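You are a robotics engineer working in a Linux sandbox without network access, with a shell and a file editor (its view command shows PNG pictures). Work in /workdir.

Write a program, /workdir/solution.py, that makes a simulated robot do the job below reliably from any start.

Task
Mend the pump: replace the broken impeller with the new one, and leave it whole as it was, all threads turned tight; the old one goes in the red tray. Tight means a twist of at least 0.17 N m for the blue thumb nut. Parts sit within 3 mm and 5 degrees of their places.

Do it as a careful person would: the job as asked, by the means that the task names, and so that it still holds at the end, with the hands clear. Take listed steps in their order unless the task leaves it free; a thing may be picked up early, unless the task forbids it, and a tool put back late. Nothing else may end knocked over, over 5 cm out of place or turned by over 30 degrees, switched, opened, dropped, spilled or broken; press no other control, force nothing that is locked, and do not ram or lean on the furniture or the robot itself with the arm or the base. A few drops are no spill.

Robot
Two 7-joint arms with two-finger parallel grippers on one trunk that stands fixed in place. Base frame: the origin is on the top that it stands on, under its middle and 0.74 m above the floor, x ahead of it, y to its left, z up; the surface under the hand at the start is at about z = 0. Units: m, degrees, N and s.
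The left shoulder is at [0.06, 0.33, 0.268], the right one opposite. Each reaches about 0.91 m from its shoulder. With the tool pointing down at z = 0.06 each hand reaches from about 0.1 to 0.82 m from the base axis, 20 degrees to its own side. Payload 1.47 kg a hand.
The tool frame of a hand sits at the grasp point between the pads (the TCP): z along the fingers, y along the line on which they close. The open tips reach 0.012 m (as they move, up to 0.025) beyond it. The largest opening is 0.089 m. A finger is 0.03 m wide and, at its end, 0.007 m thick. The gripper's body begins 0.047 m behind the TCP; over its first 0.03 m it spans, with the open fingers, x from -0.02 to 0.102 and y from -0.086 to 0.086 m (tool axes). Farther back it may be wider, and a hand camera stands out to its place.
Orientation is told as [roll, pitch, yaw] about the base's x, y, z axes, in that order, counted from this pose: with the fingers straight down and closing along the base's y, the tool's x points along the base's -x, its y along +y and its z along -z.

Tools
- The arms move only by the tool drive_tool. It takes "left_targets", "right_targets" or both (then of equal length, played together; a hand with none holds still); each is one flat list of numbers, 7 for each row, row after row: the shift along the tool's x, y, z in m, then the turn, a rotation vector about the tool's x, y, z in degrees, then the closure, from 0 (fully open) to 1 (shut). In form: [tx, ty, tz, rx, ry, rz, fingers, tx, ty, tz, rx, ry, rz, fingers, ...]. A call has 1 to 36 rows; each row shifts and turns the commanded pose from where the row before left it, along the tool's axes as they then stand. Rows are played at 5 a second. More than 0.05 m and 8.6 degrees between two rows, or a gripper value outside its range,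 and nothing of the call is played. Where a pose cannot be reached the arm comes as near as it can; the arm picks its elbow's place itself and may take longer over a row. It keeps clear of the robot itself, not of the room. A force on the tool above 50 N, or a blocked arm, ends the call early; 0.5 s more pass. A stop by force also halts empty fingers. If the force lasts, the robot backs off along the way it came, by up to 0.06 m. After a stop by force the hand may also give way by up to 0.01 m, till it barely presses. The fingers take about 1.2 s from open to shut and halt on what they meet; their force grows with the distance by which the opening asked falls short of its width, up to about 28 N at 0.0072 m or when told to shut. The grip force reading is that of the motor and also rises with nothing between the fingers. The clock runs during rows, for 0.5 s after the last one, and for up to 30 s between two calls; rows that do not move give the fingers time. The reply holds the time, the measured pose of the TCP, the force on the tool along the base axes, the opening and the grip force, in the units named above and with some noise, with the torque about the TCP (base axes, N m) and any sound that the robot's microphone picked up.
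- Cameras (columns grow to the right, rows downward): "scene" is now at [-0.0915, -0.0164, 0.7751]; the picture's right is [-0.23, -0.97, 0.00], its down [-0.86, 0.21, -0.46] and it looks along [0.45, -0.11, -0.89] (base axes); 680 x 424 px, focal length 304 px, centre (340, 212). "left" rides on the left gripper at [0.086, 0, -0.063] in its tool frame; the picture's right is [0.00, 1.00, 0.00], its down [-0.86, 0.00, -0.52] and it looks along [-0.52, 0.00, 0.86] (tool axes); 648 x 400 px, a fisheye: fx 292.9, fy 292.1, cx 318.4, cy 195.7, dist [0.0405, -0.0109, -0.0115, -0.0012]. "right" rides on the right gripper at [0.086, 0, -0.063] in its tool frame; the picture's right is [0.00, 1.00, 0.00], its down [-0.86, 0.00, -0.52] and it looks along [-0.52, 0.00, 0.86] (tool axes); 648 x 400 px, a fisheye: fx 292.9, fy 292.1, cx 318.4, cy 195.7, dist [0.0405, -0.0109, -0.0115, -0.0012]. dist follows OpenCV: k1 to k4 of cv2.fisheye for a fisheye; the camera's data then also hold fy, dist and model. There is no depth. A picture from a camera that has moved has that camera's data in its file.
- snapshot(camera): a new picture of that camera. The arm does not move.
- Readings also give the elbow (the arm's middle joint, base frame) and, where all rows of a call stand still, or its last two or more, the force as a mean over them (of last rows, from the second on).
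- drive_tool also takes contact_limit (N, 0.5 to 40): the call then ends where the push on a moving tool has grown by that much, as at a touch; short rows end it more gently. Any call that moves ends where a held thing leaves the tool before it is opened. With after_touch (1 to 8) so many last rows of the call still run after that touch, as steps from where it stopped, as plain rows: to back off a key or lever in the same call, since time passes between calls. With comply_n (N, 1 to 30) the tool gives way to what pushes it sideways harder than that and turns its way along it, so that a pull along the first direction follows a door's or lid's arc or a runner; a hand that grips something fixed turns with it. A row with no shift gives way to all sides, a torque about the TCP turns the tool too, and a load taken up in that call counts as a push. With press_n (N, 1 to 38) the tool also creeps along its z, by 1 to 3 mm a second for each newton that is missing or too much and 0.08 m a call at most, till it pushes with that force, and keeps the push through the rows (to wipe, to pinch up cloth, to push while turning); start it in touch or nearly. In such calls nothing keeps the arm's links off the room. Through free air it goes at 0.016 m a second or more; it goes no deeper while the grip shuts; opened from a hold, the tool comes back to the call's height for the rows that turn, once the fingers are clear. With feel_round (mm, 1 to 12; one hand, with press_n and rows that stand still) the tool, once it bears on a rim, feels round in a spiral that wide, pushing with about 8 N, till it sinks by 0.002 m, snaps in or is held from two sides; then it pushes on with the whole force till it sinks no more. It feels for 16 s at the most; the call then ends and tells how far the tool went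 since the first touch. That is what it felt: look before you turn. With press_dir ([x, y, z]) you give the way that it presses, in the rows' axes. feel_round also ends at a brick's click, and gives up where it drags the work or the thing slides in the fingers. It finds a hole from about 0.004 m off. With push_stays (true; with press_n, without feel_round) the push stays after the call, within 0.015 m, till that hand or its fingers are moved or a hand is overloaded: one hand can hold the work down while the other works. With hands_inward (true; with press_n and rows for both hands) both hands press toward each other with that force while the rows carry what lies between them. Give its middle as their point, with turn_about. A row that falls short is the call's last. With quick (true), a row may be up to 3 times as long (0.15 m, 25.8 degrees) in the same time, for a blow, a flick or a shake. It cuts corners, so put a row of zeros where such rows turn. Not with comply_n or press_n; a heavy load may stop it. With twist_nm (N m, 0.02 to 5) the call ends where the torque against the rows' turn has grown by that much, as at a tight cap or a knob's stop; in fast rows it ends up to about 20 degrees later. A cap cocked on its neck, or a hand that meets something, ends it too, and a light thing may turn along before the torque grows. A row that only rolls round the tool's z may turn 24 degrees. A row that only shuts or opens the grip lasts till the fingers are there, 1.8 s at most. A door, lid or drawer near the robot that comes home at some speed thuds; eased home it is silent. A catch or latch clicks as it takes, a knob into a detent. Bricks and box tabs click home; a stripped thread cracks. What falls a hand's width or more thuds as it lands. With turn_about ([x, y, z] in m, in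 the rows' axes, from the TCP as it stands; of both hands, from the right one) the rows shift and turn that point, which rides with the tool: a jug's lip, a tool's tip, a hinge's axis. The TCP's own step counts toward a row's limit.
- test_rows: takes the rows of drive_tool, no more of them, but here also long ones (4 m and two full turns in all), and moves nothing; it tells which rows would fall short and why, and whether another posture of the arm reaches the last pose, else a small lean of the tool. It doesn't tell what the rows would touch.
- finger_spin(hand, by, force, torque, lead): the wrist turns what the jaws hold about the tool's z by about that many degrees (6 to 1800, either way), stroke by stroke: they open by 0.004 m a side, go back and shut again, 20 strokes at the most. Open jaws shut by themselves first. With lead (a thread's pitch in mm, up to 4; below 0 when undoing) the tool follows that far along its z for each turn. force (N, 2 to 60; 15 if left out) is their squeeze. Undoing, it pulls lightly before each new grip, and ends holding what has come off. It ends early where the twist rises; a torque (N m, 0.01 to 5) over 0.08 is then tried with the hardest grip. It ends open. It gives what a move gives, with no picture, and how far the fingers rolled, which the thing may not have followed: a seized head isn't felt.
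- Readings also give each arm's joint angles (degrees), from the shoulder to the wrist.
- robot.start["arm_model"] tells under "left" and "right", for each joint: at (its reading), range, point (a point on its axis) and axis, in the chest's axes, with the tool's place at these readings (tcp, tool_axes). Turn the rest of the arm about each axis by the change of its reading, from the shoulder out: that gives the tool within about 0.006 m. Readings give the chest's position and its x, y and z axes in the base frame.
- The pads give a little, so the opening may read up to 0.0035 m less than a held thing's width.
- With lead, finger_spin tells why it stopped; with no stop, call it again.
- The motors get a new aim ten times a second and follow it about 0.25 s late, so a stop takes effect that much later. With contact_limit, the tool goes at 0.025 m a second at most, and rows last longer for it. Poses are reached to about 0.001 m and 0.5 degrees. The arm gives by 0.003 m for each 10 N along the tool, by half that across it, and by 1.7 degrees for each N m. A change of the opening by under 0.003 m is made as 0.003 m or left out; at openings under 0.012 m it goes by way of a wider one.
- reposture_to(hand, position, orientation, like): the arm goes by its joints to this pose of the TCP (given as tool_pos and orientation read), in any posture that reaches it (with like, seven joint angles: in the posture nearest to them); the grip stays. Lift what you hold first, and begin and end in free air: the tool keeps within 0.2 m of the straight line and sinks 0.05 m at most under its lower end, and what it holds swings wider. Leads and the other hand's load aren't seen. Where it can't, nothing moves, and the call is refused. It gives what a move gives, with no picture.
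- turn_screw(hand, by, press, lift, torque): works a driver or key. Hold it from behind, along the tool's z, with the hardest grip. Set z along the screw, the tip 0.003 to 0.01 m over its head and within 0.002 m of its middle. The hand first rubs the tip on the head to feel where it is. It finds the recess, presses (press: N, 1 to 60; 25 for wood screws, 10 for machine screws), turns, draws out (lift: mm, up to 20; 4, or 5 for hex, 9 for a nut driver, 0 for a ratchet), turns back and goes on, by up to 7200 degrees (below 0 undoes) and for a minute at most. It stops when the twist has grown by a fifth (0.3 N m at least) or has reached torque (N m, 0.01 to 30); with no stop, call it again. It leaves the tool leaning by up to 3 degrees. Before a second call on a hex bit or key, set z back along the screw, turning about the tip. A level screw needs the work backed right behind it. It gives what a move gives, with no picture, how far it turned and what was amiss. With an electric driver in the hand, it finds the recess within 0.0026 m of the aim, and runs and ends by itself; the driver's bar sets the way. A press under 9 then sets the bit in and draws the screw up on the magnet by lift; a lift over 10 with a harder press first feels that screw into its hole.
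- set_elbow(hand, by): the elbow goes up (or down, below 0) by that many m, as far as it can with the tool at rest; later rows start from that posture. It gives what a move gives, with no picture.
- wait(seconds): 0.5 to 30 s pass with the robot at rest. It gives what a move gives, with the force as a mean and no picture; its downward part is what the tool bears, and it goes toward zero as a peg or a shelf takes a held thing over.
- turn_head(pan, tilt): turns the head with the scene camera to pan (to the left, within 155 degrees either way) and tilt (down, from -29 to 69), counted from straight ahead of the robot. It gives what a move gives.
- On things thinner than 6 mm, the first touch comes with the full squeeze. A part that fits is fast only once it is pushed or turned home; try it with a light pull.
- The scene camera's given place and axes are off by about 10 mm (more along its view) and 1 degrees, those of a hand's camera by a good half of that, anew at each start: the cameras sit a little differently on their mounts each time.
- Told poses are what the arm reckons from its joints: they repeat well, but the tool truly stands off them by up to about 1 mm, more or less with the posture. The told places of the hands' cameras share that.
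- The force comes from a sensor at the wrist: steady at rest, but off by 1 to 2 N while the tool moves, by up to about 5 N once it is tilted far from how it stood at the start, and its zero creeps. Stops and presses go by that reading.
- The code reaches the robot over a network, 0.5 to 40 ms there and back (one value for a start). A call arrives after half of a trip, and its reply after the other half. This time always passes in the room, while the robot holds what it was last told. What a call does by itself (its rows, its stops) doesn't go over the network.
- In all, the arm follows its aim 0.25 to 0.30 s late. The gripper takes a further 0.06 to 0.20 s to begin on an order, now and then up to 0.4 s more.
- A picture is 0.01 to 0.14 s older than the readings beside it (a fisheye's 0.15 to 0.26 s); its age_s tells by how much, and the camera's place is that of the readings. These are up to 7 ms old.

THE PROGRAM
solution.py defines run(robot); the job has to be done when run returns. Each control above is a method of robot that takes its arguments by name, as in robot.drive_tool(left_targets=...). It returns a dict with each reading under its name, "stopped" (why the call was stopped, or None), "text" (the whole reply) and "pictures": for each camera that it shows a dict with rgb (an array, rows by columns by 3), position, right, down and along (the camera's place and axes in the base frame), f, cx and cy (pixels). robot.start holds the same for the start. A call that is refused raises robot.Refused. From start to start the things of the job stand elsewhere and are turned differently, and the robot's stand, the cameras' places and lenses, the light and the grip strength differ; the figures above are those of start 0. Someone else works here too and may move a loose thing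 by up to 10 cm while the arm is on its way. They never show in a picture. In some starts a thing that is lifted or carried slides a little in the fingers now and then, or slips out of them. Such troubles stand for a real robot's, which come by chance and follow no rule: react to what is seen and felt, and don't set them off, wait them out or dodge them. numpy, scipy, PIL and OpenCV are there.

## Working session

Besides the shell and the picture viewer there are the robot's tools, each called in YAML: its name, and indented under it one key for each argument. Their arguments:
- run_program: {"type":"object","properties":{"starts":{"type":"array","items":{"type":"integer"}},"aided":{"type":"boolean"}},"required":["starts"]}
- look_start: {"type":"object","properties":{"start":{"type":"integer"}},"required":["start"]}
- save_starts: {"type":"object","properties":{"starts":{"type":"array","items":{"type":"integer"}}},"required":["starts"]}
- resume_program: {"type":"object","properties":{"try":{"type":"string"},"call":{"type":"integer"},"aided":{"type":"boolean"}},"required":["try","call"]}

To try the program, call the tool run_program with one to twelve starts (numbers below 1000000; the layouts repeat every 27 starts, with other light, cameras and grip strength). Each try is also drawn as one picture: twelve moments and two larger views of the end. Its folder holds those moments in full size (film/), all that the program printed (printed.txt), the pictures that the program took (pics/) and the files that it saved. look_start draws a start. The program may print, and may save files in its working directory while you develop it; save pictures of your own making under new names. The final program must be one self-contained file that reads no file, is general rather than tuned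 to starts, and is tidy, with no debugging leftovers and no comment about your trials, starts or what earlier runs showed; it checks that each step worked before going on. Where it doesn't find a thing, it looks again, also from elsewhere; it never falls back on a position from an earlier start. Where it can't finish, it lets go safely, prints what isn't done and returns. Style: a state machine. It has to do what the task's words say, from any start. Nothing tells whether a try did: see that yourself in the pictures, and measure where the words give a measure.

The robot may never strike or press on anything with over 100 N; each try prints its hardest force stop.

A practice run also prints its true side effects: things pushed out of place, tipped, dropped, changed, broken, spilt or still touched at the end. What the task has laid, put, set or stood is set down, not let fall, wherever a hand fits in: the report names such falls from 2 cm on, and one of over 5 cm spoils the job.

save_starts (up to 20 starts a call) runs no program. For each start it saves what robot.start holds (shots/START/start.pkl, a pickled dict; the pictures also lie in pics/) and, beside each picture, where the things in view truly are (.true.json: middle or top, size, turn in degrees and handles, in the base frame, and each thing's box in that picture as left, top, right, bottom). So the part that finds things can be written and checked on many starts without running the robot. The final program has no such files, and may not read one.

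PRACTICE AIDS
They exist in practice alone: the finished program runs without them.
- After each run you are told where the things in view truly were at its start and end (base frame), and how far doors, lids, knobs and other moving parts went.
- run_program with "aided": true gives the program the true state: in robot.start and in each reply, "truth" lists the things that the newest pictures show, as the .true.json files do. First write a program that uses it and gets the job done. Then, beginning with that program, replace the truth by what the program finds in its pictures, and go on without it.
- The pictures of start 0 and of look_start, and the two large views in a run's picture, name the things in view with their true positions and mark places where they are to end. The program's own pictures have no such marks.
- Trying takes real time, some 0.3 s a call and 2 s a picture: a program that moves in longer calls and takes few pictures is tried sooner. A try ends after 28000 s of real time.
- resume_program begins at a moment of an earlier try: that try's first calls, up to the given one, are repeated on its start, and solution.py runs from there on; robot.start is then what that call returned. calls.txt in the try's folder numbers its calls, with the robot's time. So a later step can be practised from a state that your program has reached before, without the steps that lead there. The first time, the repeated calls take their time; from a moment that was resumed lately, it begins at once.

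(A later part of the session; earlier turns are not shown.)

View /workdir/tmp/g0.png

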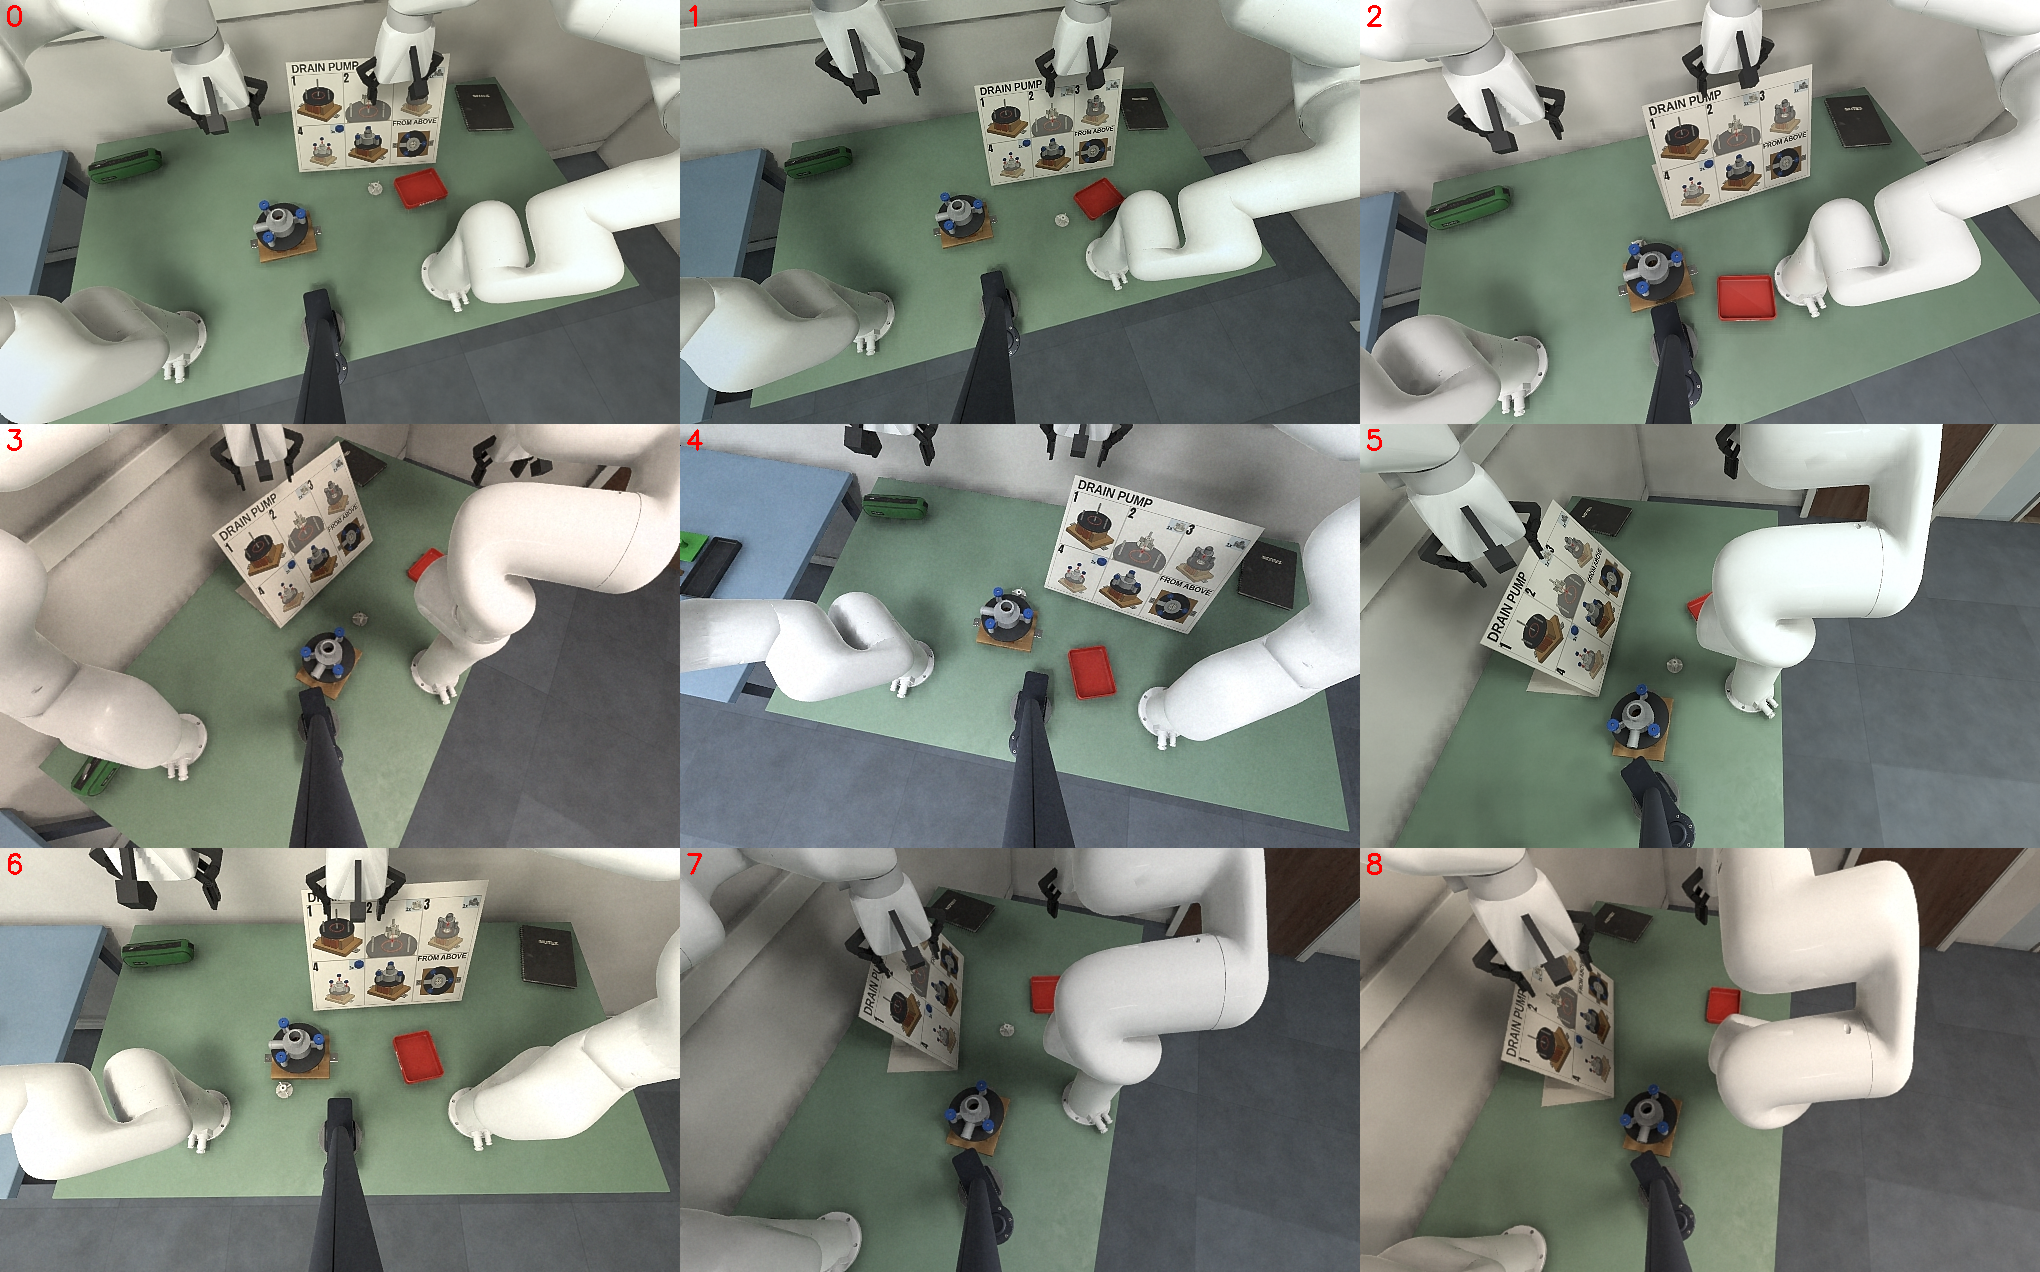

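View /workdir/tmp/g1.png

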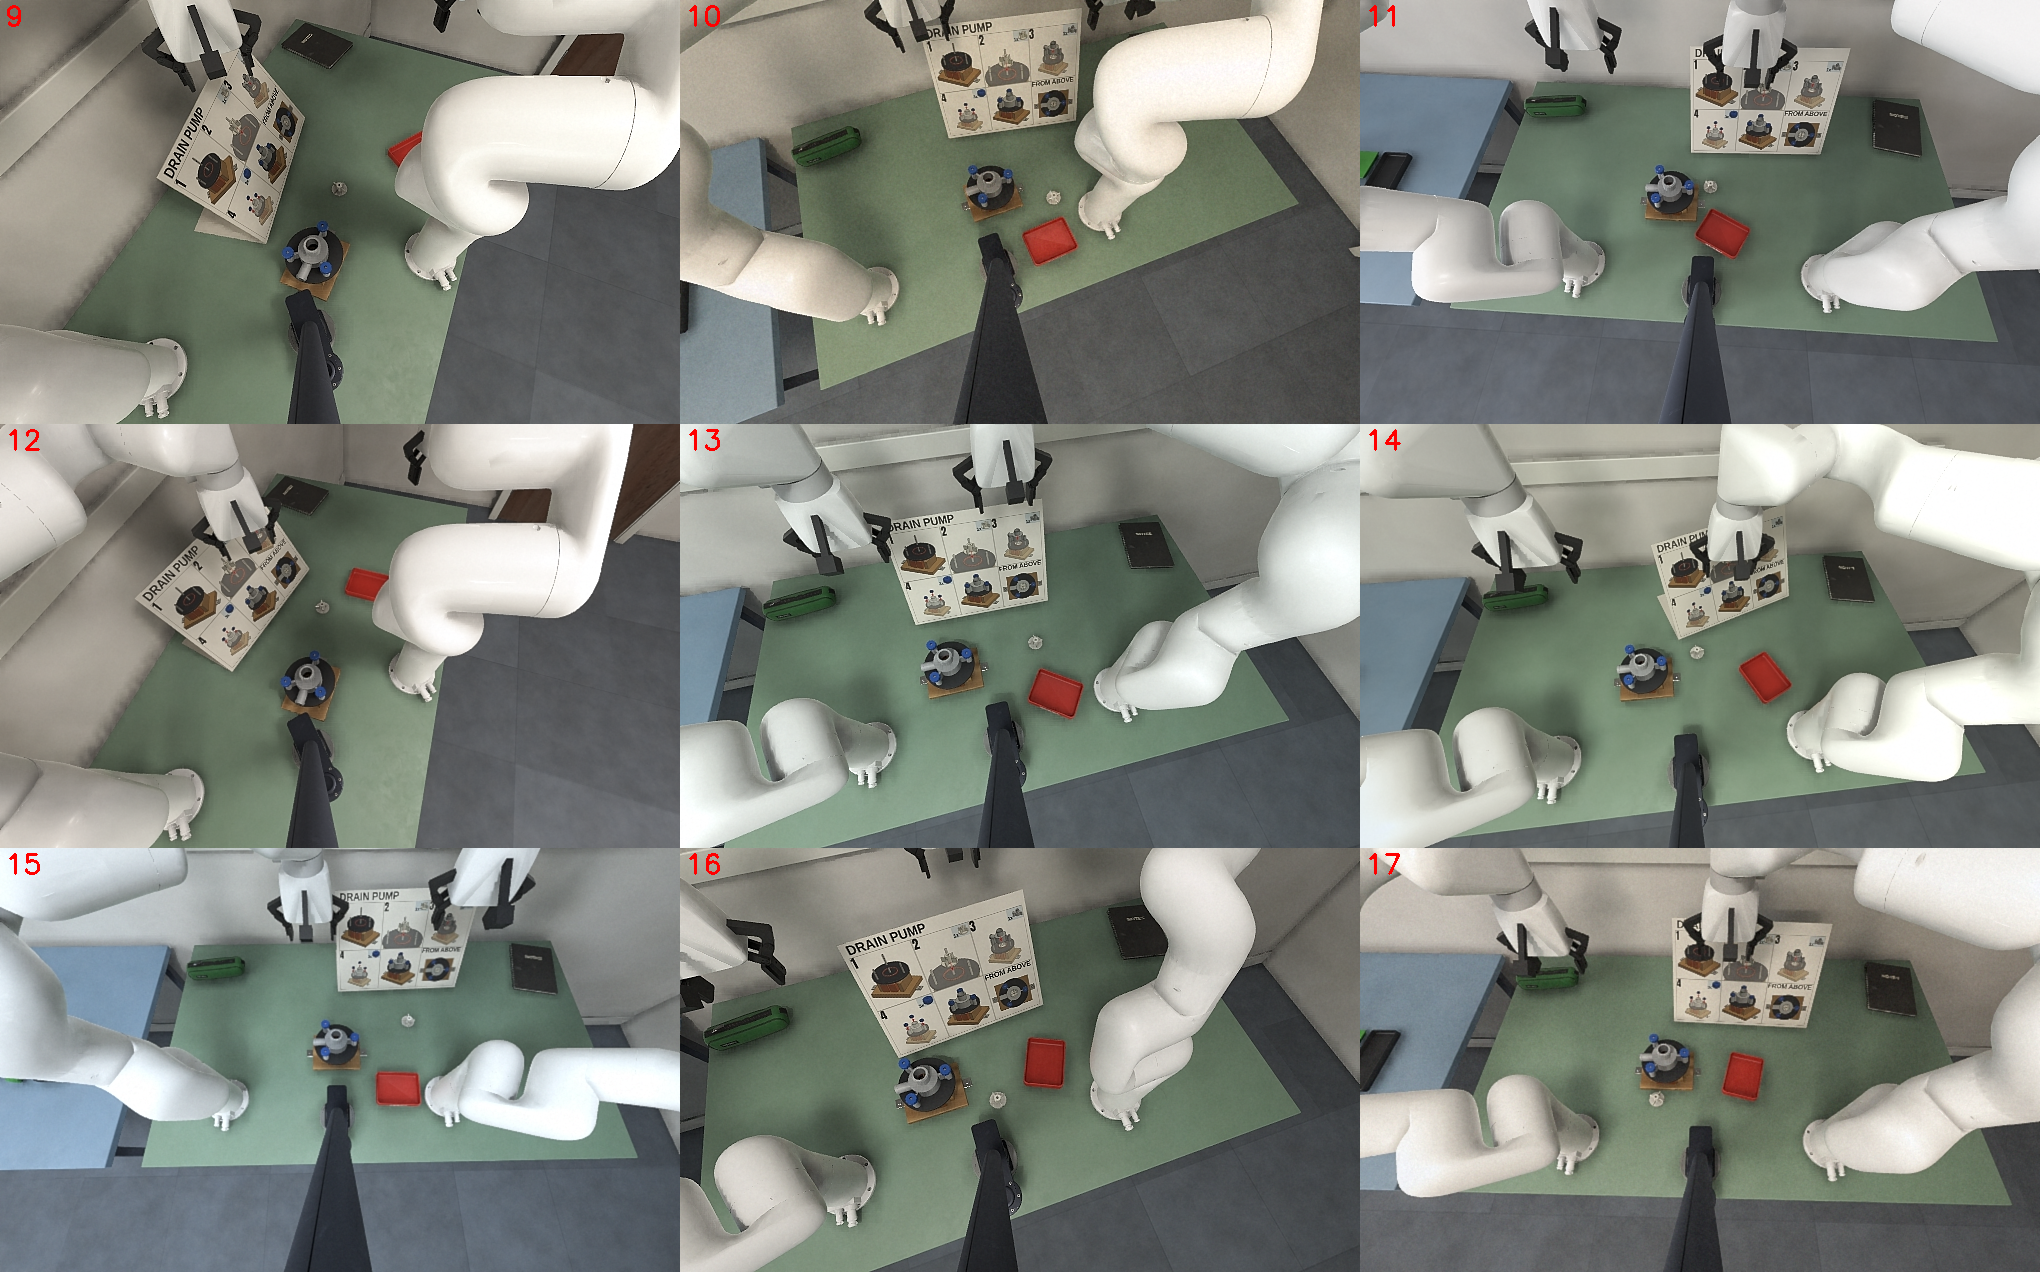

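```bash
cd /workdir; cat > tmp/list.py <<'E'
import json,pickle,sys
def things(s):
    out=[]
    for c in ['scene','left','right']:
        for t in json.load(open(f'shots/{s}/pics/000_{c}.true.json'))['things']:
            key=(t['name'],tuple(t.get('centre',t.get('top'))))
            if key not in [o[0] for o in out]: out.append((key,t))
    return [o[1] for o in out]
if __name__=='__main__':
  for s in range(30):
    d=pickle.load(open(f'shots/{s}/start.pkl','rb'))
    print(s,'L',d['left_tool_pos'],'R',d['right_tool_pos'],d['chest position'],d['head pan, tilt'])
    print('   ',' | '.join(f"{t['name'].split()[-1][:4] if 'imp' not in t['name'] else t['name'][:3]} {t.get('centre')} {t['yaw']:.0f}" + (f" {t['size']}" if 'hous' in t['name'] else '') for t in things(s) if 'centre' in t))
E
python3 tmp/list.py
```

```text
0 L [0.3807, 0.0907, 0.3239] R [0.3899, -0.2493, 0.3159] [0.0, 0.0, 0.2681] [-13.4, 62.7]
    new [0.352, -0.229, 0.012] -42 | hous [0.26, 0.053, 0.103] -90 [0.127, 0.103, 0.058] | nut [0.26, -0.003, 0.113] -90 | nut [0.303, 0.081, 0.113] -90 | nut [0.217, 0.08, 0.113] -90 | bro [0.26, 0.05, 0.086] -90 | leaf [0.526, -0.242, 0.133] -98 | tray [0.317, -0.353, 0.013] -84
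1 L [0.3767, 0.1072, 0.406] R [0.3794, -0.2645, 0.3449] [-0.0, -0.0001, 0.268] [-13.5, 63.3]
    new [0.206, -0.24, 0.012] 46 | hous [0.26, 0.053, 0.103] -90 [0.127, 0.103, 0.058] | nut [0.26, -0.003, 0.113] -90 | nut [0.303, 0.081, 0.113] -90 | nut [0.217, 0.08, 0.113] -90 | bro [0.26, 0.05, 0.086] -90 | leaf [0.465, -0.267, 0.133] -93 | tray [0.247, -0.373, 0.013] -72
2 L [0.3642, 0.1448, 0.3379] R [0.4003, -0.2317, 0.3298] [-0.0001, -0.0001, 0.2681] [-17.6, 61.2]
    new [0.256, 0.027, 0.012] -135 | hous [0.16, 0.003, 0.103] -90 [0.127, 0.103, 0.058] | nut [0.16, -0.053, 0.113] -90 | nut [0.203, 0.03, 0.113] -90 | nut [0.117, 0.03, 0.113] -90 | bro [0.16, 0.0, 0.086] -90 | leaf [0.416, -0.275, 0.133] -87 | case [0.486, 0.425, 0.03] -83
3 L [0.4627, -0.017, 0.3424] R [0.3803, -0.5159, 0.3167] [-0.0001, -0.0001, 0.2681] [-16.0, 64.9]
    new [0.261, -0.184, 0.012] -11 | hous [0.147, -0.062, 0.103] -45 [0.127, 0.103, 0.058] | nut [0.186, -0.101, 0.113] -45 | nut [0.158, -0.011, 0.113] -45 | nut [0.096, -0.073, 0.113] -45 | bro [0.148, -0.064, 0.086] -45 | leaf [0.487, -0.081, 0.133] -56 | tray [0.36, -0.446, 0.013] -58
4 L [0.3457, 0.3074, 0.3935] R [0.4627, 0.0047, 0.3467] [-0.0, 0.0, 0.268] [11.7, 70.3]
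    new [0.315, 0.089, 0.012] -99 | hous [0.21, 0.103, 0.103] -90 [0.127, 0.103, 0.058] | nut [0.21, 0.047, 0.113] -90 | nut [0.253, 0.13, 0.113] -90 | nut [0.167, 0.13, 0.113] -90 | leaf [0.415, -0.201, 0.133] -99
5 L [0.3904, -0.0277, 0.3914] R [0.3259, -0.5028, 0.4172] [0.0001, -0.0001, 0.2681] [-38.3, 59.2]
    new [0.235, -0.218, 0.012] 46 | hous [0.147, -0.062, 0.103] -45 [0.127, 0.103, 0.058] | nut [0.186, -0.101, 0.113] -45 | nut [0.158, -0.011, 0.113] -45 | nut [0.096, -0.073, 0.113] -45 | bro [0.148, -0.064, 0.086] -45 | leaf [0.503, -0.088, 0.133] -43 | tray [0.297, -0.398, 0.013] 170
6 L [0.3092, 0.2387, 0.4124] R [0.3907, -0.0302, 0.3102] [0.0, 0.0001, 0.2681] [-0.2, 67.3]
    new [0.122, 0.14, 0.012] 32 | hous [0.21, 0.103, 0.103] -90 [0.127, 0.103, 0.058] | nut [0.21, 0.047, 0.113] -90 | nut [0.253, 0.13, 0.113] -90 | nut [0.167, 0.13, 0.113] -90 | bro [0.21, 0.1, 0.086] -90 | leaf [0.462, -0.132, 0.133] -86 | tray [0.205, -0.203, 0.013] -168
7 L [0.3842, -0.0746, 0.3438] R [0.3896, -0.4429, 0.329] [-0.0001, 0.0001, 0.2678] [-28.6, 62.4]
    new [0.355, -0.254, 0.012] 81 | hous [0.147, -0.062, 0.103] -45 [0.127, 0.103, 0.058] | nut [0.186, -0.101, 0.113] -45 | nut [0.158, -0.011, 0.113] -45 | nut [0.096, -0.073, 0.113] -45 | bro [0.148, -0.064, 0.086] -45 | leaf [0.538, -0.084, 0.133] -27 | tray [0.403, -0.424, 0.013] -27
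8 L [0.3171, -0.0444, 0.417] R [0.3208, -0.3764, 0.4013] [-0.0001, -0.0, 0.2681] [-34.0, 61.9]
    new [0.241, -0.35, 0.012] 31 | hous [0.147, -0.062, 0.103] -45 [0.127, 0.103, 0.058] | nut [0.186, -0.101, 0.113] -45 | nut [0.158, -0.011, 0.113] -45 | nut [0.096, -0.073, 0.113] -45 | bro [0.148, -0.064, 0.086] -45 | leaf [0.504, -0.019, 0.133] -27 | tray [0.35, -0.441, 0.013] 139
9 L [0.3912, -0.0124, 0.3889] R [0.3648, -0.4645, 0.3898] [0.0, -0.0001, 0.2681] [-22.3, 64.0]
    new [0.321, -0.197, 0.012] -154 | hous [0.147, -0.062, 0.103] -45 [0.127, 0.103, 0.058] | nut [0.186, -0.101, 0.113] -45 | nut [0.158, -0.011, 0.113] -45 | nut [0.096, -0.073, 0.113] -45 | bro [0.148, -0.064, 0.086] -45 | leaf [0.473, -0.002, 0.133] -33 | tray [0.339, -0.44, 0.013] -80
10 L [0.4627, -0.0128, 0.3388] R [0.4164, -0.4391, 0.3082] [-0.0001, -0.0001, 0.2679] [-20.2, 70.8]
    new [0.143, -0.219, 0.012] 12 | hous [0.21, -0.047, 0.103] -90 [0.127, 0.103, 0.058] | nut [0.21, -0.103, 0.113] -90 | nut [0.253, -0.02, 0.113] -90 | nut [0.167, -0.02, 0.113] -90 | bro [0.21, -0.05, 0.086] -90 | leaf [0.506, -0.205, 0.133] -101
11 L [0.3871, 0.2548, 0.37] R [0.3868, -0.0651, 0.3496] [0.0, 0.0002, 0.268] [4.1, 65.9]
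    new [0.32, -0.011, 0.012] -44 | hous [0.26, 0.103, 0.103] -90 [0.127, 0.103, 0.058] | nut [0.26, 0.047, 0.113] -90 | nut [0.303, 0.13, 0.113] -90 | nut [0.217, 0.13, 0.113] -90 | bro [0.26, 0.1, 0.086] -90 | leaf [0.546, -0.148, 0.133] -88 | tray [0.166, -0.051, 0.013] -117
12 L [0.3859, -0.0672, 0.3296] R [0.3438, -0.4862, 0.38] [0.0, -0.0001, 0.2681] [-28.1, 63.9]
    new [0.371, -0.205, 0.012] -110 | hous [0.147, -0.062, 0.103] -45 [0.127, 0.103, 0.058] | nut [0.186, -0.101, 0.113] -45 | nut [0.158, -0.011, 0.113] -45 | nut [0.096, -0.073, 0.113] -45 | bro [0.148, -0.064, 0.086] -45 | leaf [0.496, -0.006, 0.133] -57 | tray [0.371, -0.371, 0.013] 45
13 L [0.3402, 0.1933, 0.357] R [0.379, -0.0996, 0.4013] [-0.0, 0.0001, 0.268] [-13.5, 63.3]
    new [0.249, -0.147, 0.012] 2 | hous [0.21, 0.103, 0.103] -90 [0.127, 0.103, 0.058] | nut [0.21, 0.047, 0.113] -90 | nut [0.253, 0.13, 0.113] -90 | nut [0.167, 0.13, 0.113] -90 | bro [0.21, 0.1, 0.086] -90 | leaf [0.484, -0.016, 0.133] -91
14 L [0.3204, 0.2257, 0.3882] R [0.3704, -0.1266, 0.3222] [0.0, -0.0001, 0.2679] [-6.1, 59.2]
    new [0.334, -0.053, 0.012] 98 | hous [0.26, 0.103, 0.103] -90 [0.127, 0.103, 0.058] | nut [0.26, 0.047, 0.113] -90 | nut [0.303, 0.131, 0.113] -90 | nut [0.217, 0.13, 0.113] -90 | bro [0.26, 0.1, 0.086] -90 | leaf [0.545, -0.166, 0.133] -71 | tray [0.229, -0.241, 0.013] 25
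15 L [0.3878, 0.0528, 0.3138] R [0.307, -0.243, 0.4136] [-0.0002, -0.0, 0.2681] [-1.4, 69.1]
    new [0.322, -0.245, 0.012] 176 | hous [0.21, 0.003, 0.103] -90 [0.127, 0.103, 0.058] | nut [0.21, -0.053, 0.113] -90 | nut [0.253, 0.03, 0.113] -90 | nut [0.167, 0.03, 0.113] -90 | bro [0.21, 0.0, 0.086] -90 | leaf [0.548, -0.215, 0.133] -88
16 L [0.2958, 0.2567, 0.4089] R [0.5178, -0.0885, 0.3609] [-0.0, 0.0001, 0.2682] [-18.7, 66.1]
    new [0.141, -0.047, 0.012] -70 | hous [0.21, 0.103, 0.103] -90 [0.127, 0.103, 0.058] | nut [0.21, 0.047, 0.113] -90 | nut [0.253, 0.13, 0.113] -90 | nut [0.167, 0.13, 0.113] -90 | bro [0.21, 0.1, 0.086] -90 | leaf [0.447, -0.033, 0.133] -85
17 L [0.3493, 0.3034, 0.327] R [0.3892, -0.0455, 0.332] [0.0001, -0.0, 0.2679] [0.8, 64.5]
    new [0.172, 0.126, 0.012] -24 | hous [0.26, 0.103, 0.103] -90 [0.127, 0.103, 0.058] | nut [0.26, 0.047, 0.113] -90 | nut [0.303, 0.131, 0.113] -90 | nut [0.217, 0.13, 0.113] -90 | bro [0.26, 0.1, 0.086] -90 | leaf [0.523, -0.12, 0.133] -92 | tray [0.243, -0.118, 0.013] 167 | case [0.586, 0.525, 0.03] -83
18 L [0.4621, -0.0238, 0.3307] R [0.4188, -0.4377, 0.4057] [-0.0, 0.0, 0.268] [-24.2, 63.8]
    new [0.129, -0.203, 0.012] 58 | hous [0.147, -0.062, 0.103] -45 [0.127, 0.103, 0.058] | nut [0.186, -0.101, 0.113] -45 | nut [0.158, -0.011, 0.113] -45 | nut [0.096, -0.073, 0.113] -45 | bro [0.148, -0.064, 0.086] -45 | leaf [0.473, -0.052, 0.133] -32 | tray [0.339, -0.376, 0.013] -20
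19 L [0.3172, -0.0482, 0.4032] R [0.394, -0.5157, 0.3984] [0.0001, 0.0001, 0.268] [-18.2, 64.2]
    new [0.201, -0.352, 0.012] -32 | hous [0.147, -0.062, 0.103] -45 [0.127, 0.103, 0.058] | nut [0.186, -0.101, 0.113] -45 | nut [0.158, -0.011, 0.113] -45 | nut [0.096, -0.073, 0.113] -45 | bro [0.148, -0.064, 0.086] -45 | leaf [0.506, -0.056, 0.133] -62 | tray [0.367, -0.46, 0.013] -29
20 L [0.3912, -0.0112, 0.402] R [0.4027, -0.4567, 0.3742] [-0.0001, -0.0002, 0.2679] [-45.4, 68.8]
    new [0.232, -0.163, 0.012] 11 | hous [0.147, -0.062, 0.103] -45 [0.127, 0.103, 0.058] | nut [0.186, -0.101, 0.113] -45 | nut [0.158, -0.011, 0.113] -45 | nut [0.096, -0.073, 0.113] -45 | bro [0.148, -0.064, 0.086] -45 | leaf [0.529, -0.032, 0.133] -42 | tray [0.361, -0.424, 0.013] -66
21 L [0.4628, -0.0066, 0.3265] R [0.385, -0.4267, 0.3696] [0.0001, -0.0, 0.2681] [-35.7, 64.1]
    new [0.116, -0.073, 0.012] -103 | hous [0.21, -0.047, 0.103] -90 [0.127, 0.103, 0.058] | nut [0.21, -0.103, 0.113] -90 | nut [0.253, -0.02, 0.113] -90 | nut [0.167, -0.02, 0.113] -90 | leaf [0.484, -0.17, 0.133] -100 | tray [0.177, -0.367, 0.013] 82
22 L [0.3197, -0.0291, 0.3976] R [0.3392, -0.3145, 0.3727] [-0.0, -0.0002, 0.2681] [-12.6, 63.6]
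    new [0.28, -0.207, 0.012] -46 | hous [0.21, -0.047, 0.103] -90 [0.127, 0.103, 0.058] | nut [0.21, -0.103, 0.113] -90 | nut [0.253, -0.02, 0.113] -90 | nut [0.167, -0.02, 0.113] -90 | bro [0.21, -0.05, 0.086] -90 | leaf [0.538, -0.294, 0.133] -95 | tray [0.289, -0.34, 0.013] 149
23 L [0.3644, 0.1436, 0.401] R [0.3677, -0.1356, 0.3514] [-0.0001, 0.0001, 0.2679] [-20.5, 65.7]
    new [0.165, 0.054, 0.012] -158 | hous [0.26, 0.053, 0.103] -90 [0.127, 0.103, 0.058] | nut [0.26, -0.003, 0.113] -90 | nut [0.303, 0.081, 0.113] -90 | nut [0.217, 0.08, 0.113] -90 | bro [0.26, 0.05, 0.086] -90 | leaf [0.558, -0.206, 0.133] -102 | tray [0.226, -0.317, 0.013] -60
24 L [0.3634, 0.1464, 0.4041] R [0.3415, -0.1917, 0.3575] [-0.0001, 0.0, 0.268] [-24.2, 62.5]
    new [0.398, 0.018, 0.012] 7 | hous [0.26, 0.053, 0.103] -90 [0.127, 0.103, 0.058] | nut [0.26, -0.003, 0.113] -90 | nut [0.303, 0.081, 0.113] -90 | nut [0.217, 0.08, 0.113] -90 | bro [0.26, 0.05, 0.086] -90 | leaf [0.517, -0.248, 0.133] -83 | tray [0.273, -0.413, 0.013] -83
25 L [0.3919, -0.0011, 0.4032] R [0.3636, -0.5278, 0.3521] [0.0001, 0.0, 0.2679] [-18.6, 63.9]
    new [0.386, -0.153, 0.012] 85 | hous [0.147, -0.062, 0.103] -45 [0.127, 0.103, 0.058] | nut [0.186, -0.101, 0.113] -45 | nut [0.158, -0.011, 0.113] -45 | nut [0.096, -0.073, 0.113] -45 | bro [0.148, -0.064, 0.086] -45 | leaf [0.53, -0.04, 0.133] -54 | tray [0.362, -0.423, 0.013] -31
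26 L [0.3401, 0.1932, 0.4163] R [0.3652, -0.1408, 0.3102] [-0.0002, 0.0, 0.2681] [-9.8, 62.9]
    new [0.372, -0.018, 0.012] -62 | hous [0.26, 0.053, 0.103] -90 [0.127, 0.103, 0.058] | nut [0.26, -0.003, 0.113] -90 | nut [0.303, 0.081, 0.113] -90 | nut [0.217, 0.08, 0.113] -90 | bro [0.26, 0.05, 0.086] -90 | leaf [0.551, -0.213, 0.133] -82 | tray [0.23, -0.249, 0.013] -84
27 L [0.3778, 0.1012, 0.3966] R [0.3459, -0.1839, 0.4041] [0.0, -0.0, 0.268] [-11.9, 62.7]
    new [0.352, -0.229, 0.012] -42 | hous [0.26, 0.053, 0.103] -90 [0.127, 0.103, 0.058] | nut [0.26, -0.003, 0.113] -90 | nut [0.303, 0.08, 0.113] -90 | nut [0.217, 0.08, 0.113] -90 | bro [0.26, 0.05, 0.086] -90 | leaf [0.526, -0.242, 0.133] -98 | tray [0.317, -0.353, 0.013] -84
28 L [0.3754, 0.1127, 0.3973] R [0.3397, -0.1948, 0.3585] [-0.0002, 0.0001, 0.2682] [-23.7, 63.7]
    new [0.206, -0.24, 0.012] 46 | hous [0.26, 0.053, 0.103] -90 [0.127, 0.103, 0.058] | nut [0.26, -0.003, 0.113] -90 | nut [0.303, 0.08, 0.113] -90 | nut [0.217, 0.08, 0.113] -90 | bro [0.26, 0.05, 0.086] -90 | leaf [0.465, -0.267, 0.133] -93 | tray [0.246, -0.373, 0.013] -72
29 L [0.3624, 0.1474, 0.4077] R [0.4247, -0.2834, 0.3949] [-0.0002, 0.0001, 0.2682] [-21.5, 64.7]
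    new [0.256, 0.027, 0.012] -135 | hous [0.16, 0.003, 0.103] -90 [0.127, 0.103, 0.058] | nut [0.16, -0.053, 0.113] -90 | nut [0.203, 0.03, 0.113] -90 | nut [0.117, 0.03, 0.113] -90 | bro [0.16, 0.0, 0.086] -90 | leaf [0.416, -0.275, 0.133] -87
```

```bash
cd /workdir; cat > lib0.py <<'E'
import math
import numpy as np
import cv2
from scipy.spatial.transform import Rotation as Rot

DOWN = np.diag([-1.0, 1.0, -1.0])

def ori(roll=0.0, pitch=0.0, yaw=0.0):
    return Rot.from_euler('xyz', [roll, pitch, yaw], degrees=True).as_matrix() @ DOWN

class Arm:
    def __init__(s, robot, side, st):
        s.robot, s.side, s.st = robot, side, st
        s.fing = 1 - st['r'][side + '_finger_gap'] / 0.089
        s.fing = float(np.clip(s.fing, 0, 1))
    def g(s, k): return s.st['r'][s.side + '_' + k]
    @property
    def p(s): return np.array(s.g('tool_pos'))
    @property
    def R(s): return ori(*s.g('orientation'))
    def rows(s, p, R, fing=None, step=0.04, turn=8.0, p0=None, R0=None, hold=0):
        p0 = s.p if p0 is None else p0; R0 = s.R if R0 is None else R0
        fing = s.fing if fing is None else fing
        d = np.asarray(p, float) - p0
        rv = Rot.from_matrix(R0.T @ R).as_rotvec()
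        n = max(1, int(math.ceil(np.linalg.norm(d) / step)), int(math.ceil(np.degrees(np.linalg.norm(rv)) / turn)))
        out = []
        for i in range(n):
            Ri = R0 @ Rot.from_rotvec(rv * i / n).as_matrix()
            out.append([*(Ri.T @ d / n), *np.degrees(rv / n), fing])
        out += [[0, 0, 0, 0, 0, 0, fing]] * hold
        return out
    def play(s, rows, **kw):
        for i in range(0, len(rows), 36):
            r = s.robot.drive_tool(**{s.side + '_targets': [float(v) for row in rows[i:i + 36] for v in row]}, **kw)
            s.st['r'] = r
            s.fing = rows[i:i + 36][-1][6]
            if r['stopped']: print('stopped', r['stopped']); break
        return r
    def go(s, p, R=None, fing=None, step=0.04, turn=8.0, hold=0, **kw):
        R = s.R if R is None else R
        r = s.play(s.rows(p, R, fing, step, turn, hold=hold), **kw)
        print(s.side, 'go', np.round(p, 4), '->', s.p, s.g('orientation'), 'F', s.g('force'), 'gap', s.g('finger_gap'), 'J', s.g('joint angles'))
        return r
    def look(s):
        r = s.robot.snapshot(camera=s.side)
        return r['pictures'][s.side]
E
cat > body.py <<'E'

def run(robot):
    st = {'r': robot.start}
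    L, R = Arm(robot, 'left', st), Arm(robot, 'right', st)
    r = R.go([0.30, -0.22, 0.30], ori(0, -25, -8))
    print(r['text']); print(list(r.keys()), list(r['pictures'].keys()))
    r = robot.snapshot(camera='right'); print(r['text']); print(list(r.keys()))
    R.go([0.38, -0.13, 0.22], ori(0, -25, -8)); R.look()
    R.go([0.38, -0.25, 0.24], ori(0, -25, -8)); R.look()
    R.go([0.37, -0.34, 0.24], ori(0, -25, -8)); R.look()
    R.go([0.33, -0.23, 0.15], ori(0, 0, 0)); R.look()
    R.go([0.33, -0.23, 0.06], ori(0, 0, 0)); R.look()
    R.go([0.30, -0.3, 0.25], ori(0, 0, 0))
    L.go([0.26, 0.05, 0.20], ori(0, 0, 0)); L.look()
    L.go([0.26, 0.05, 0.16], ori(0, 0, 0)); L.look()
    L.go([0.26, 0.05, 0.18], ori(0, 0, -90)); L.look()
    L.go([0.30, 0.05, 0.18], ori(0, 0, 90)); L.look()
    r = robot.turn_head(pan=0, tilt=69); print(r['text'], list(r['pictures'].keys()))
    r = robot.test_rows(left_targets=[0,0,0,0,0,170,0]); print(r['text']); print(r.keys())
    r = robot.test_rows(left_targets=[0,0,0,0,0,-170,0]); print(r['text']); print(r.keys())
E
cat lib0.py body.py > solution.py
```

```text
(no output)
```

run_program:
  starts: [0]
  aided: true

```text
start 0: the program ran to its end; ended at 23 s after 24 calls; force stops 0; side effects: none; picture: runs/003_start0/film.png
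truly, at the start (base frame, m): new impeller middle [0.352, -0.229, 0.012], turned -42.0 degrees; pump housing middle [0.26, 0.053, 0.103], turned -90.0 degrees; blue thumb nut middle [0.26, -0.003, 0.113], turned -90.0 degrees; blue thumb nut middle [0.303, 0.081, 0.113], turned -90.0 degrees; blue thumb nut middle [0.217, 0.08, 0.113], turned -90.0 degrees; broken impeller middle [0.26, 0.05, 0.086], turned -90.0 degrees; red tray inside top [0.317, -0.353, 0.004], turned -84.0 degrees; pump leaflet middle [0.526, -0.242, 0.133], turned -98.0 degrees; red tray middle [0.317, -0.353, 0.013], turned -84.0 degrees
truly, at the end (base frame, m): new impeller middle [0.352, -0.229, 0.012], turned -42.0 degrees; pump housing middle [0.26, 0.053, 0.103], turned -90.0 degrees; blue thumb nut middle [0.26, -0.003, 0.113], turned -90.0 degrees; blue thumb nut middle [0.303, 0.081, 0.113], turned -90.0 degrees; blue thumb nut middle [0.217, 0.08, 0.113], turned -90.0 degrees; red tray inside top [0.317, -0.353, 0.004], turned -84.0 degrees; red tray middle [0.317, -0.353, 0.013], turned -84.0 degrees; pump leaflet middle [0.526, -0.242, 0.133], turned -98.0 degrees
', 'taken', 'truth', 'pictures']
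right go [ 0.38 -0.13  0.22] -> [ 0.3795 -0.13    0.2198] [-0.3, -24.8, -8.0] F [1.0, 0.0, 0.2] gap 0.0888 J [66.9, -31.5, -24.3, 149.9, -42.7, 51.3, -102.6]
right go [ 0.38 -0.25  0.24] -> [ 0.3803 -0.2501  0.2392] [0.1, -24.9, -7.9] F [0.8, 0.2, 0.2] gap 0.0888 J [55.3, -53.7, -29.8, 158.0, -47.3, 59.2, -118.8]
right go [ 0.37 -0.34  0.24] -> [ 0.3698 -0.3403  0.2396] [0.3, -24.9, -7.9] F [1.0, 0.0, 0.1] gap 0.0888 J [45.2, -68.8, -36.6, 161.4, -51.8, 65.8, -133.3]
right go [ 0.33 -0.23  0.15] -> [ 0.3311 -0.2297  0.1499] [-0.3, 0.1, -0.2] F [0.0, -0.1, -0.2] gap 0.0888 J [68.5, -43.3, -47.0, 156.5, -35.0, 61.6, -130.7]
right go [ 0.33 -0.23  0.06] -> [ 0.33   -0.2301  0.0604] [-0.1, 0.1, -0.2] F [0.1, -0.1, 0.0] gap 0.0888 J [73.7, -26.7, -61.1, 162.8, -39.9, 38.1, -131.0]
right go [ 0.3  -0.3   0.25] -> [ 0.2996 -0.301   0.2496] [0.5, -0.3, 0.3] F [-0.1, 0.0, 0.1] gap 0.0888 J [57.0, -62.6, -34.4, 150.3, -30.0, 87.4, -139.6]
left go [0.26 0.05 0.2 ] -> [0.2599 0.0497 0.1998] [0.0, -0.1, 0.2] F [0.2, 0.3, -0.4] gap 0.0888 J [53.8, -22.7, 0.7, 144.1, 0.3, 58.6, -125.5]
left go [0.26 0.05 0.16] -> [0.2599 0.0499 0.1603] [-0.1, 0.0, -0.4] F [-0.1, 0.0, -0.1] gap 0.0888 J [53.8, -19.3, 0.7, 148.2, 0.3, 51.0, -126.2]
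left go [0.26 0.05 0.18] -> [0.2603 0.0502 0.1789] [-0.1, 0.0, -90.0] F [-0.2, 0.1, -0.1] gap 0.0888 J [128.7, -53.8, -63.3, 142.4, -48.0, 75.6, -175.6]
left go [0.3  0.05 0.18] -> [0.2998 0.0495 0.1804] [0.1, -0.2, 90.3] F [-0.6, 0.4, -0.2] gap 0.0888 J [97.8, -22.9, -45.7, 140.9, -19.4, 57.3, -24.4]
time: 22.5
left_tool_pos: [0.2997, 0.0496, 0.1802]
left_orientation: [0.1, -0.2, 90.2]
left_force: [-0.2, 0.0, -0.3]
left_ft_torque: [-0.01, -0.02, 0.0]
left_finger_gap: 0.0888
left_grip_force: 0.1
left_joint angles: [97.9, -22.9, -45.8, 140.9, -19.4, 57.3, -24.5]
left_elbow: [0.1079, 0.4051, 0.5519]
right_tool_pos: [0.2998, -0.3007, 0.2494]
right_orientation: [0.4, -0.1, 0.3]
right_force: [0.1, -0.1, -0.1]
right_ft_torque: [0.03, 0.01, 0.0]
right_finger_gap: 0.0888
right_grip_force: 0.1
right_joint angles: [57.1, -62.4, -34.5, 150.2, -29.9, 87.4, -139.6]
right_elbow: [-0.045, -0.5469, 0.442]
chest position: [0.0, 0.0, 0.2681]
chest axes: [[1.0, 0.0, 0.0], [0.0, 1.0, 0.0], [0.0, 0.0, 1.0]]
head pan, tilt: [-0.1, 68.7] []
every row is in reach
dict_keys(['stopped', 'text', 'every row is in reach', 'truth', 'pictures'])
every row is in reach
dict_keys(['stopped', 'text', 'every row is in reach', 'truth', 'pictures'])
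```

```bash
cd /workdir; ls runs/003_start0 runs/003_start0/pics | tr '\n' ' '; cat runs/003_start0/calls.txt | cut -c1-150| head -30; grep -v "^left_\|^right_" runs/003_start0/printed.txt | head -20 | cut -c1-700; cat > tmp/mont.py <<'E'
import sys,cv2,numpy as np
out,cols,scale=sys.argv[1],int(sys.argv[2]),float(sys.argv[3])
ims=[]
for f in sys.argv[4:]:
    crop=None
    if '@' in f: f,c=f.split('@'); crop=[int(v) for v in c.split(',')]
    im=cv2.imread(f)
    if crop: im=im[crop[1]:crop[3],crop[0]:crop[2]]
    im=cv2.resize(im,None,fx=scale,fy=scale,interpolation=cv2.INTER_CUBIC if scale>1 else cv2.INTER_AREA)
    p=f.split('/')
    cv2.putText(im,(p[1]+' ' if len(p)>2 else '')+p[-1][:-4],(3,14),0,0.45,(0,255,255),1)
    ims.append(im)
h=max(i.shape[0] for i in ims); w=max(i.shape[1] for i in ims)
rows=(len(ims)+cols-1)//cols
g=np.zeros((rows*h,cols*w,3),np.uint8)
for k,i in enumerate(ims): g[k//cols*h:k//cols*h+i.shape[0],k%cols*w:k%cols*w+i.shape[1]]=i
cv2.imwrite(out,g)
E
```

```text
runs/003_start0: calls.txt film film.png pics printed.txt solution.py  runs/003_start0/pics: 000_left.json 000_left.png 000_right.json 000_right.png 000_scene.json 000_scene.png 002_right.json 002_right.png 004_right.json 004_right.png 006_right.json 006_right.png 009_right.json 009_right.png 011_right.json 011_right.png 013_right.json 013_right.png 017_left.json 017_left.png 019_left.json 019_left.png 021_left.json 021_left.png 024_left.json 024_left.png 1 1.4 s drive_tool
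2 1.4 s snapshot
3 3.0 s drive_tool
4 3.0 s snapshot
5 4.6 s drive_tool
6 4.7 s snapshot
7 5.9 s drive_tool
8 5.9 s snapshot
9 7.3 s drive_tool
10 7.3 s snapshot
11 8.5 s drive_tool
12 8.6 s snapshot
13 10.4 s drive_tool
14 12.0 s drive_tool
15 12.0 s snapshot
16 13.0 s drive_tool
17 13.1 s snapshot
18 16.0 s drive_tool
19 16.1 s snapshot
20 21.3 s drive_tool
21 21.3 s snapshot
22 22.5 s turn_head
23 22.6 s test_rows
24 22.6 s test_rows
right go [ 0.3  -0.22  0.3 ] -> [ 0.2996 -0.22    0.2996] [0.1, -25.4, -8.1] F [1.0, 0.2, -0.2] gap 0.0888 J [62.6, -64.7, -13.2, 155.0, -35.2, 78.7, -112.4]
time: 1.4
right joints allow a turn about the tool's z of: [360.0, -110.0]
chest position: [0.0, 0.0, 0.2681]
chest axes: [[1.0, 0.0, 0.0], [0.0, 1.0, 0.0], [0.0, 0.0, 1.0]]
head pan, tilt: [-13.4, 62.7]
['stopped', 'text', 'time', 'left_tool_pos', 'left_orientation', 'left_force', 'left_ft_torque', 'left_finger_gap', 'left_grip_force', 'left_joint angles', 'left_elbow', 'right_tool_pos', 'right_orientation', 'right_force', 'right_ft_torque', 'right_finger_gap', 'right_grip_force', 'right_joint angles', 'right_elbow', "right joints allow a turn about the tool's z of", 'chest position', 'chest axes', 'head pan, tilt', 'truth', 'pictures'] []
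taken
['stopped', 'text', 'taken', 'truth', 'pictures']
right go [ 0.38 -0.13  0.22] -> [ 0.3795 -0.13    0.2198] [-0.3, -24.8, -8.0] F [1.0, 0.0, 0.2] gap 0.0888 J [66.9, -31.5, -24.3, 149.9, -42.7, 51.3, -102.6]
right go [ 0.38 -0.25  0.24] -> [ 0.3803 -0.2501  0.2392] [0.1, -24.9, -7.9] F [0.8, 0.2, 0.2] gap 0.0888 J [55.3, -53.7, -29.8, 158.0, -47.3, 59.2, -118.8]
right go [ 0.37 -0.34  0.24] -> [ 0.3698 -0.3403  0.2396] [0.3, -24.9, -7.9] F [1.0, 0.0, 0.1] gap 0.0888 J [45.2, -68.8, -36.6, 161.4, -51.8, 65.8, -133.3]
right go [ 0.33 -0.23  0.15] -> [ 0.3311 -0.2297  0.1499] [-0.3, 0.1, -0.2] F [0.0, -0.1, -0.2] gap 0.0888 J [68.5, -43.3, -47.0, 156.5, -35.0, 61.6, -130.7]
right go [ 0.33 -0.23  0.06] -> [ 0.33   -0.2301  0.0604] [-0.1, 0.1, -0.2] F [0.1, -0.1, 0.0] gap 0.0888 J [73.7, -26.7, -61.1, 162.8, -39.9, 38.1, -131.0]
right go [ 0.3  -0.3   0.25] -> [ 0.2996 -0.301   0.2496] [0.5, -0.3, 0.3] F [-0.1, 0.0, 0.1] gap 0.0888 J [57.0, -62.6, -34.4, 150.3, -30.0, 87.4, -139.6]
left go [0.26 0.05 0.2 ] -> [0.2599 0.0497 0.1998] [0.0, -0.1, 0.2] F [0.2, 0.3, -0.4] gap 0.0888 J [53.8, -22.7, 0.7, 144.1, 0.3, 58.6, -125.5]
left go [0.26 0.05 0.16] -> [0.2599 0.0499 0.1603] [-0.1, 0.0, -0.4] F [-0.1, 0.0, -0.1] gap 0.0888 J [53.8, -19.3, 0.7, 148.2, 0.3, 51.0, -126.2]
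left go [0.26 0.05 0.18] -> [0.2603 0.0502 0.1789] [-0.1, 0.0, -90.0] F [-0.2, 0.1, -0.1] gap 0.0888 J [128.7, -53.8, -63.3, 142.4, -48.0, 75.6, -175.6]
left go [0.3  0.05 0.18] -> [0.2998 0.0495 0.1804] [0.1, -0.2, 90.3] F [-0.6, 0.4, -0.2] gap 0.0888 J [97.8, -22.9, -45.7, 140.9, -19.4, 57.3, -24.4]
time: 22.5
```

```bash
cd /workdir; P=runs/003_start0/pics; python3 tmp/mont.py tmp/a.png 2 1.4 $P/002_right.png $P/004_right.png $P/006_right.png $P/009_right.png;  python3 tmp/mont.py tmp/b.png 2 1.4 $P/011_right.png $P/013_right.png $P/017_left.png $P/019_left.png $P/021_left.png $P/024_left.png
```

```text
(no output)
```

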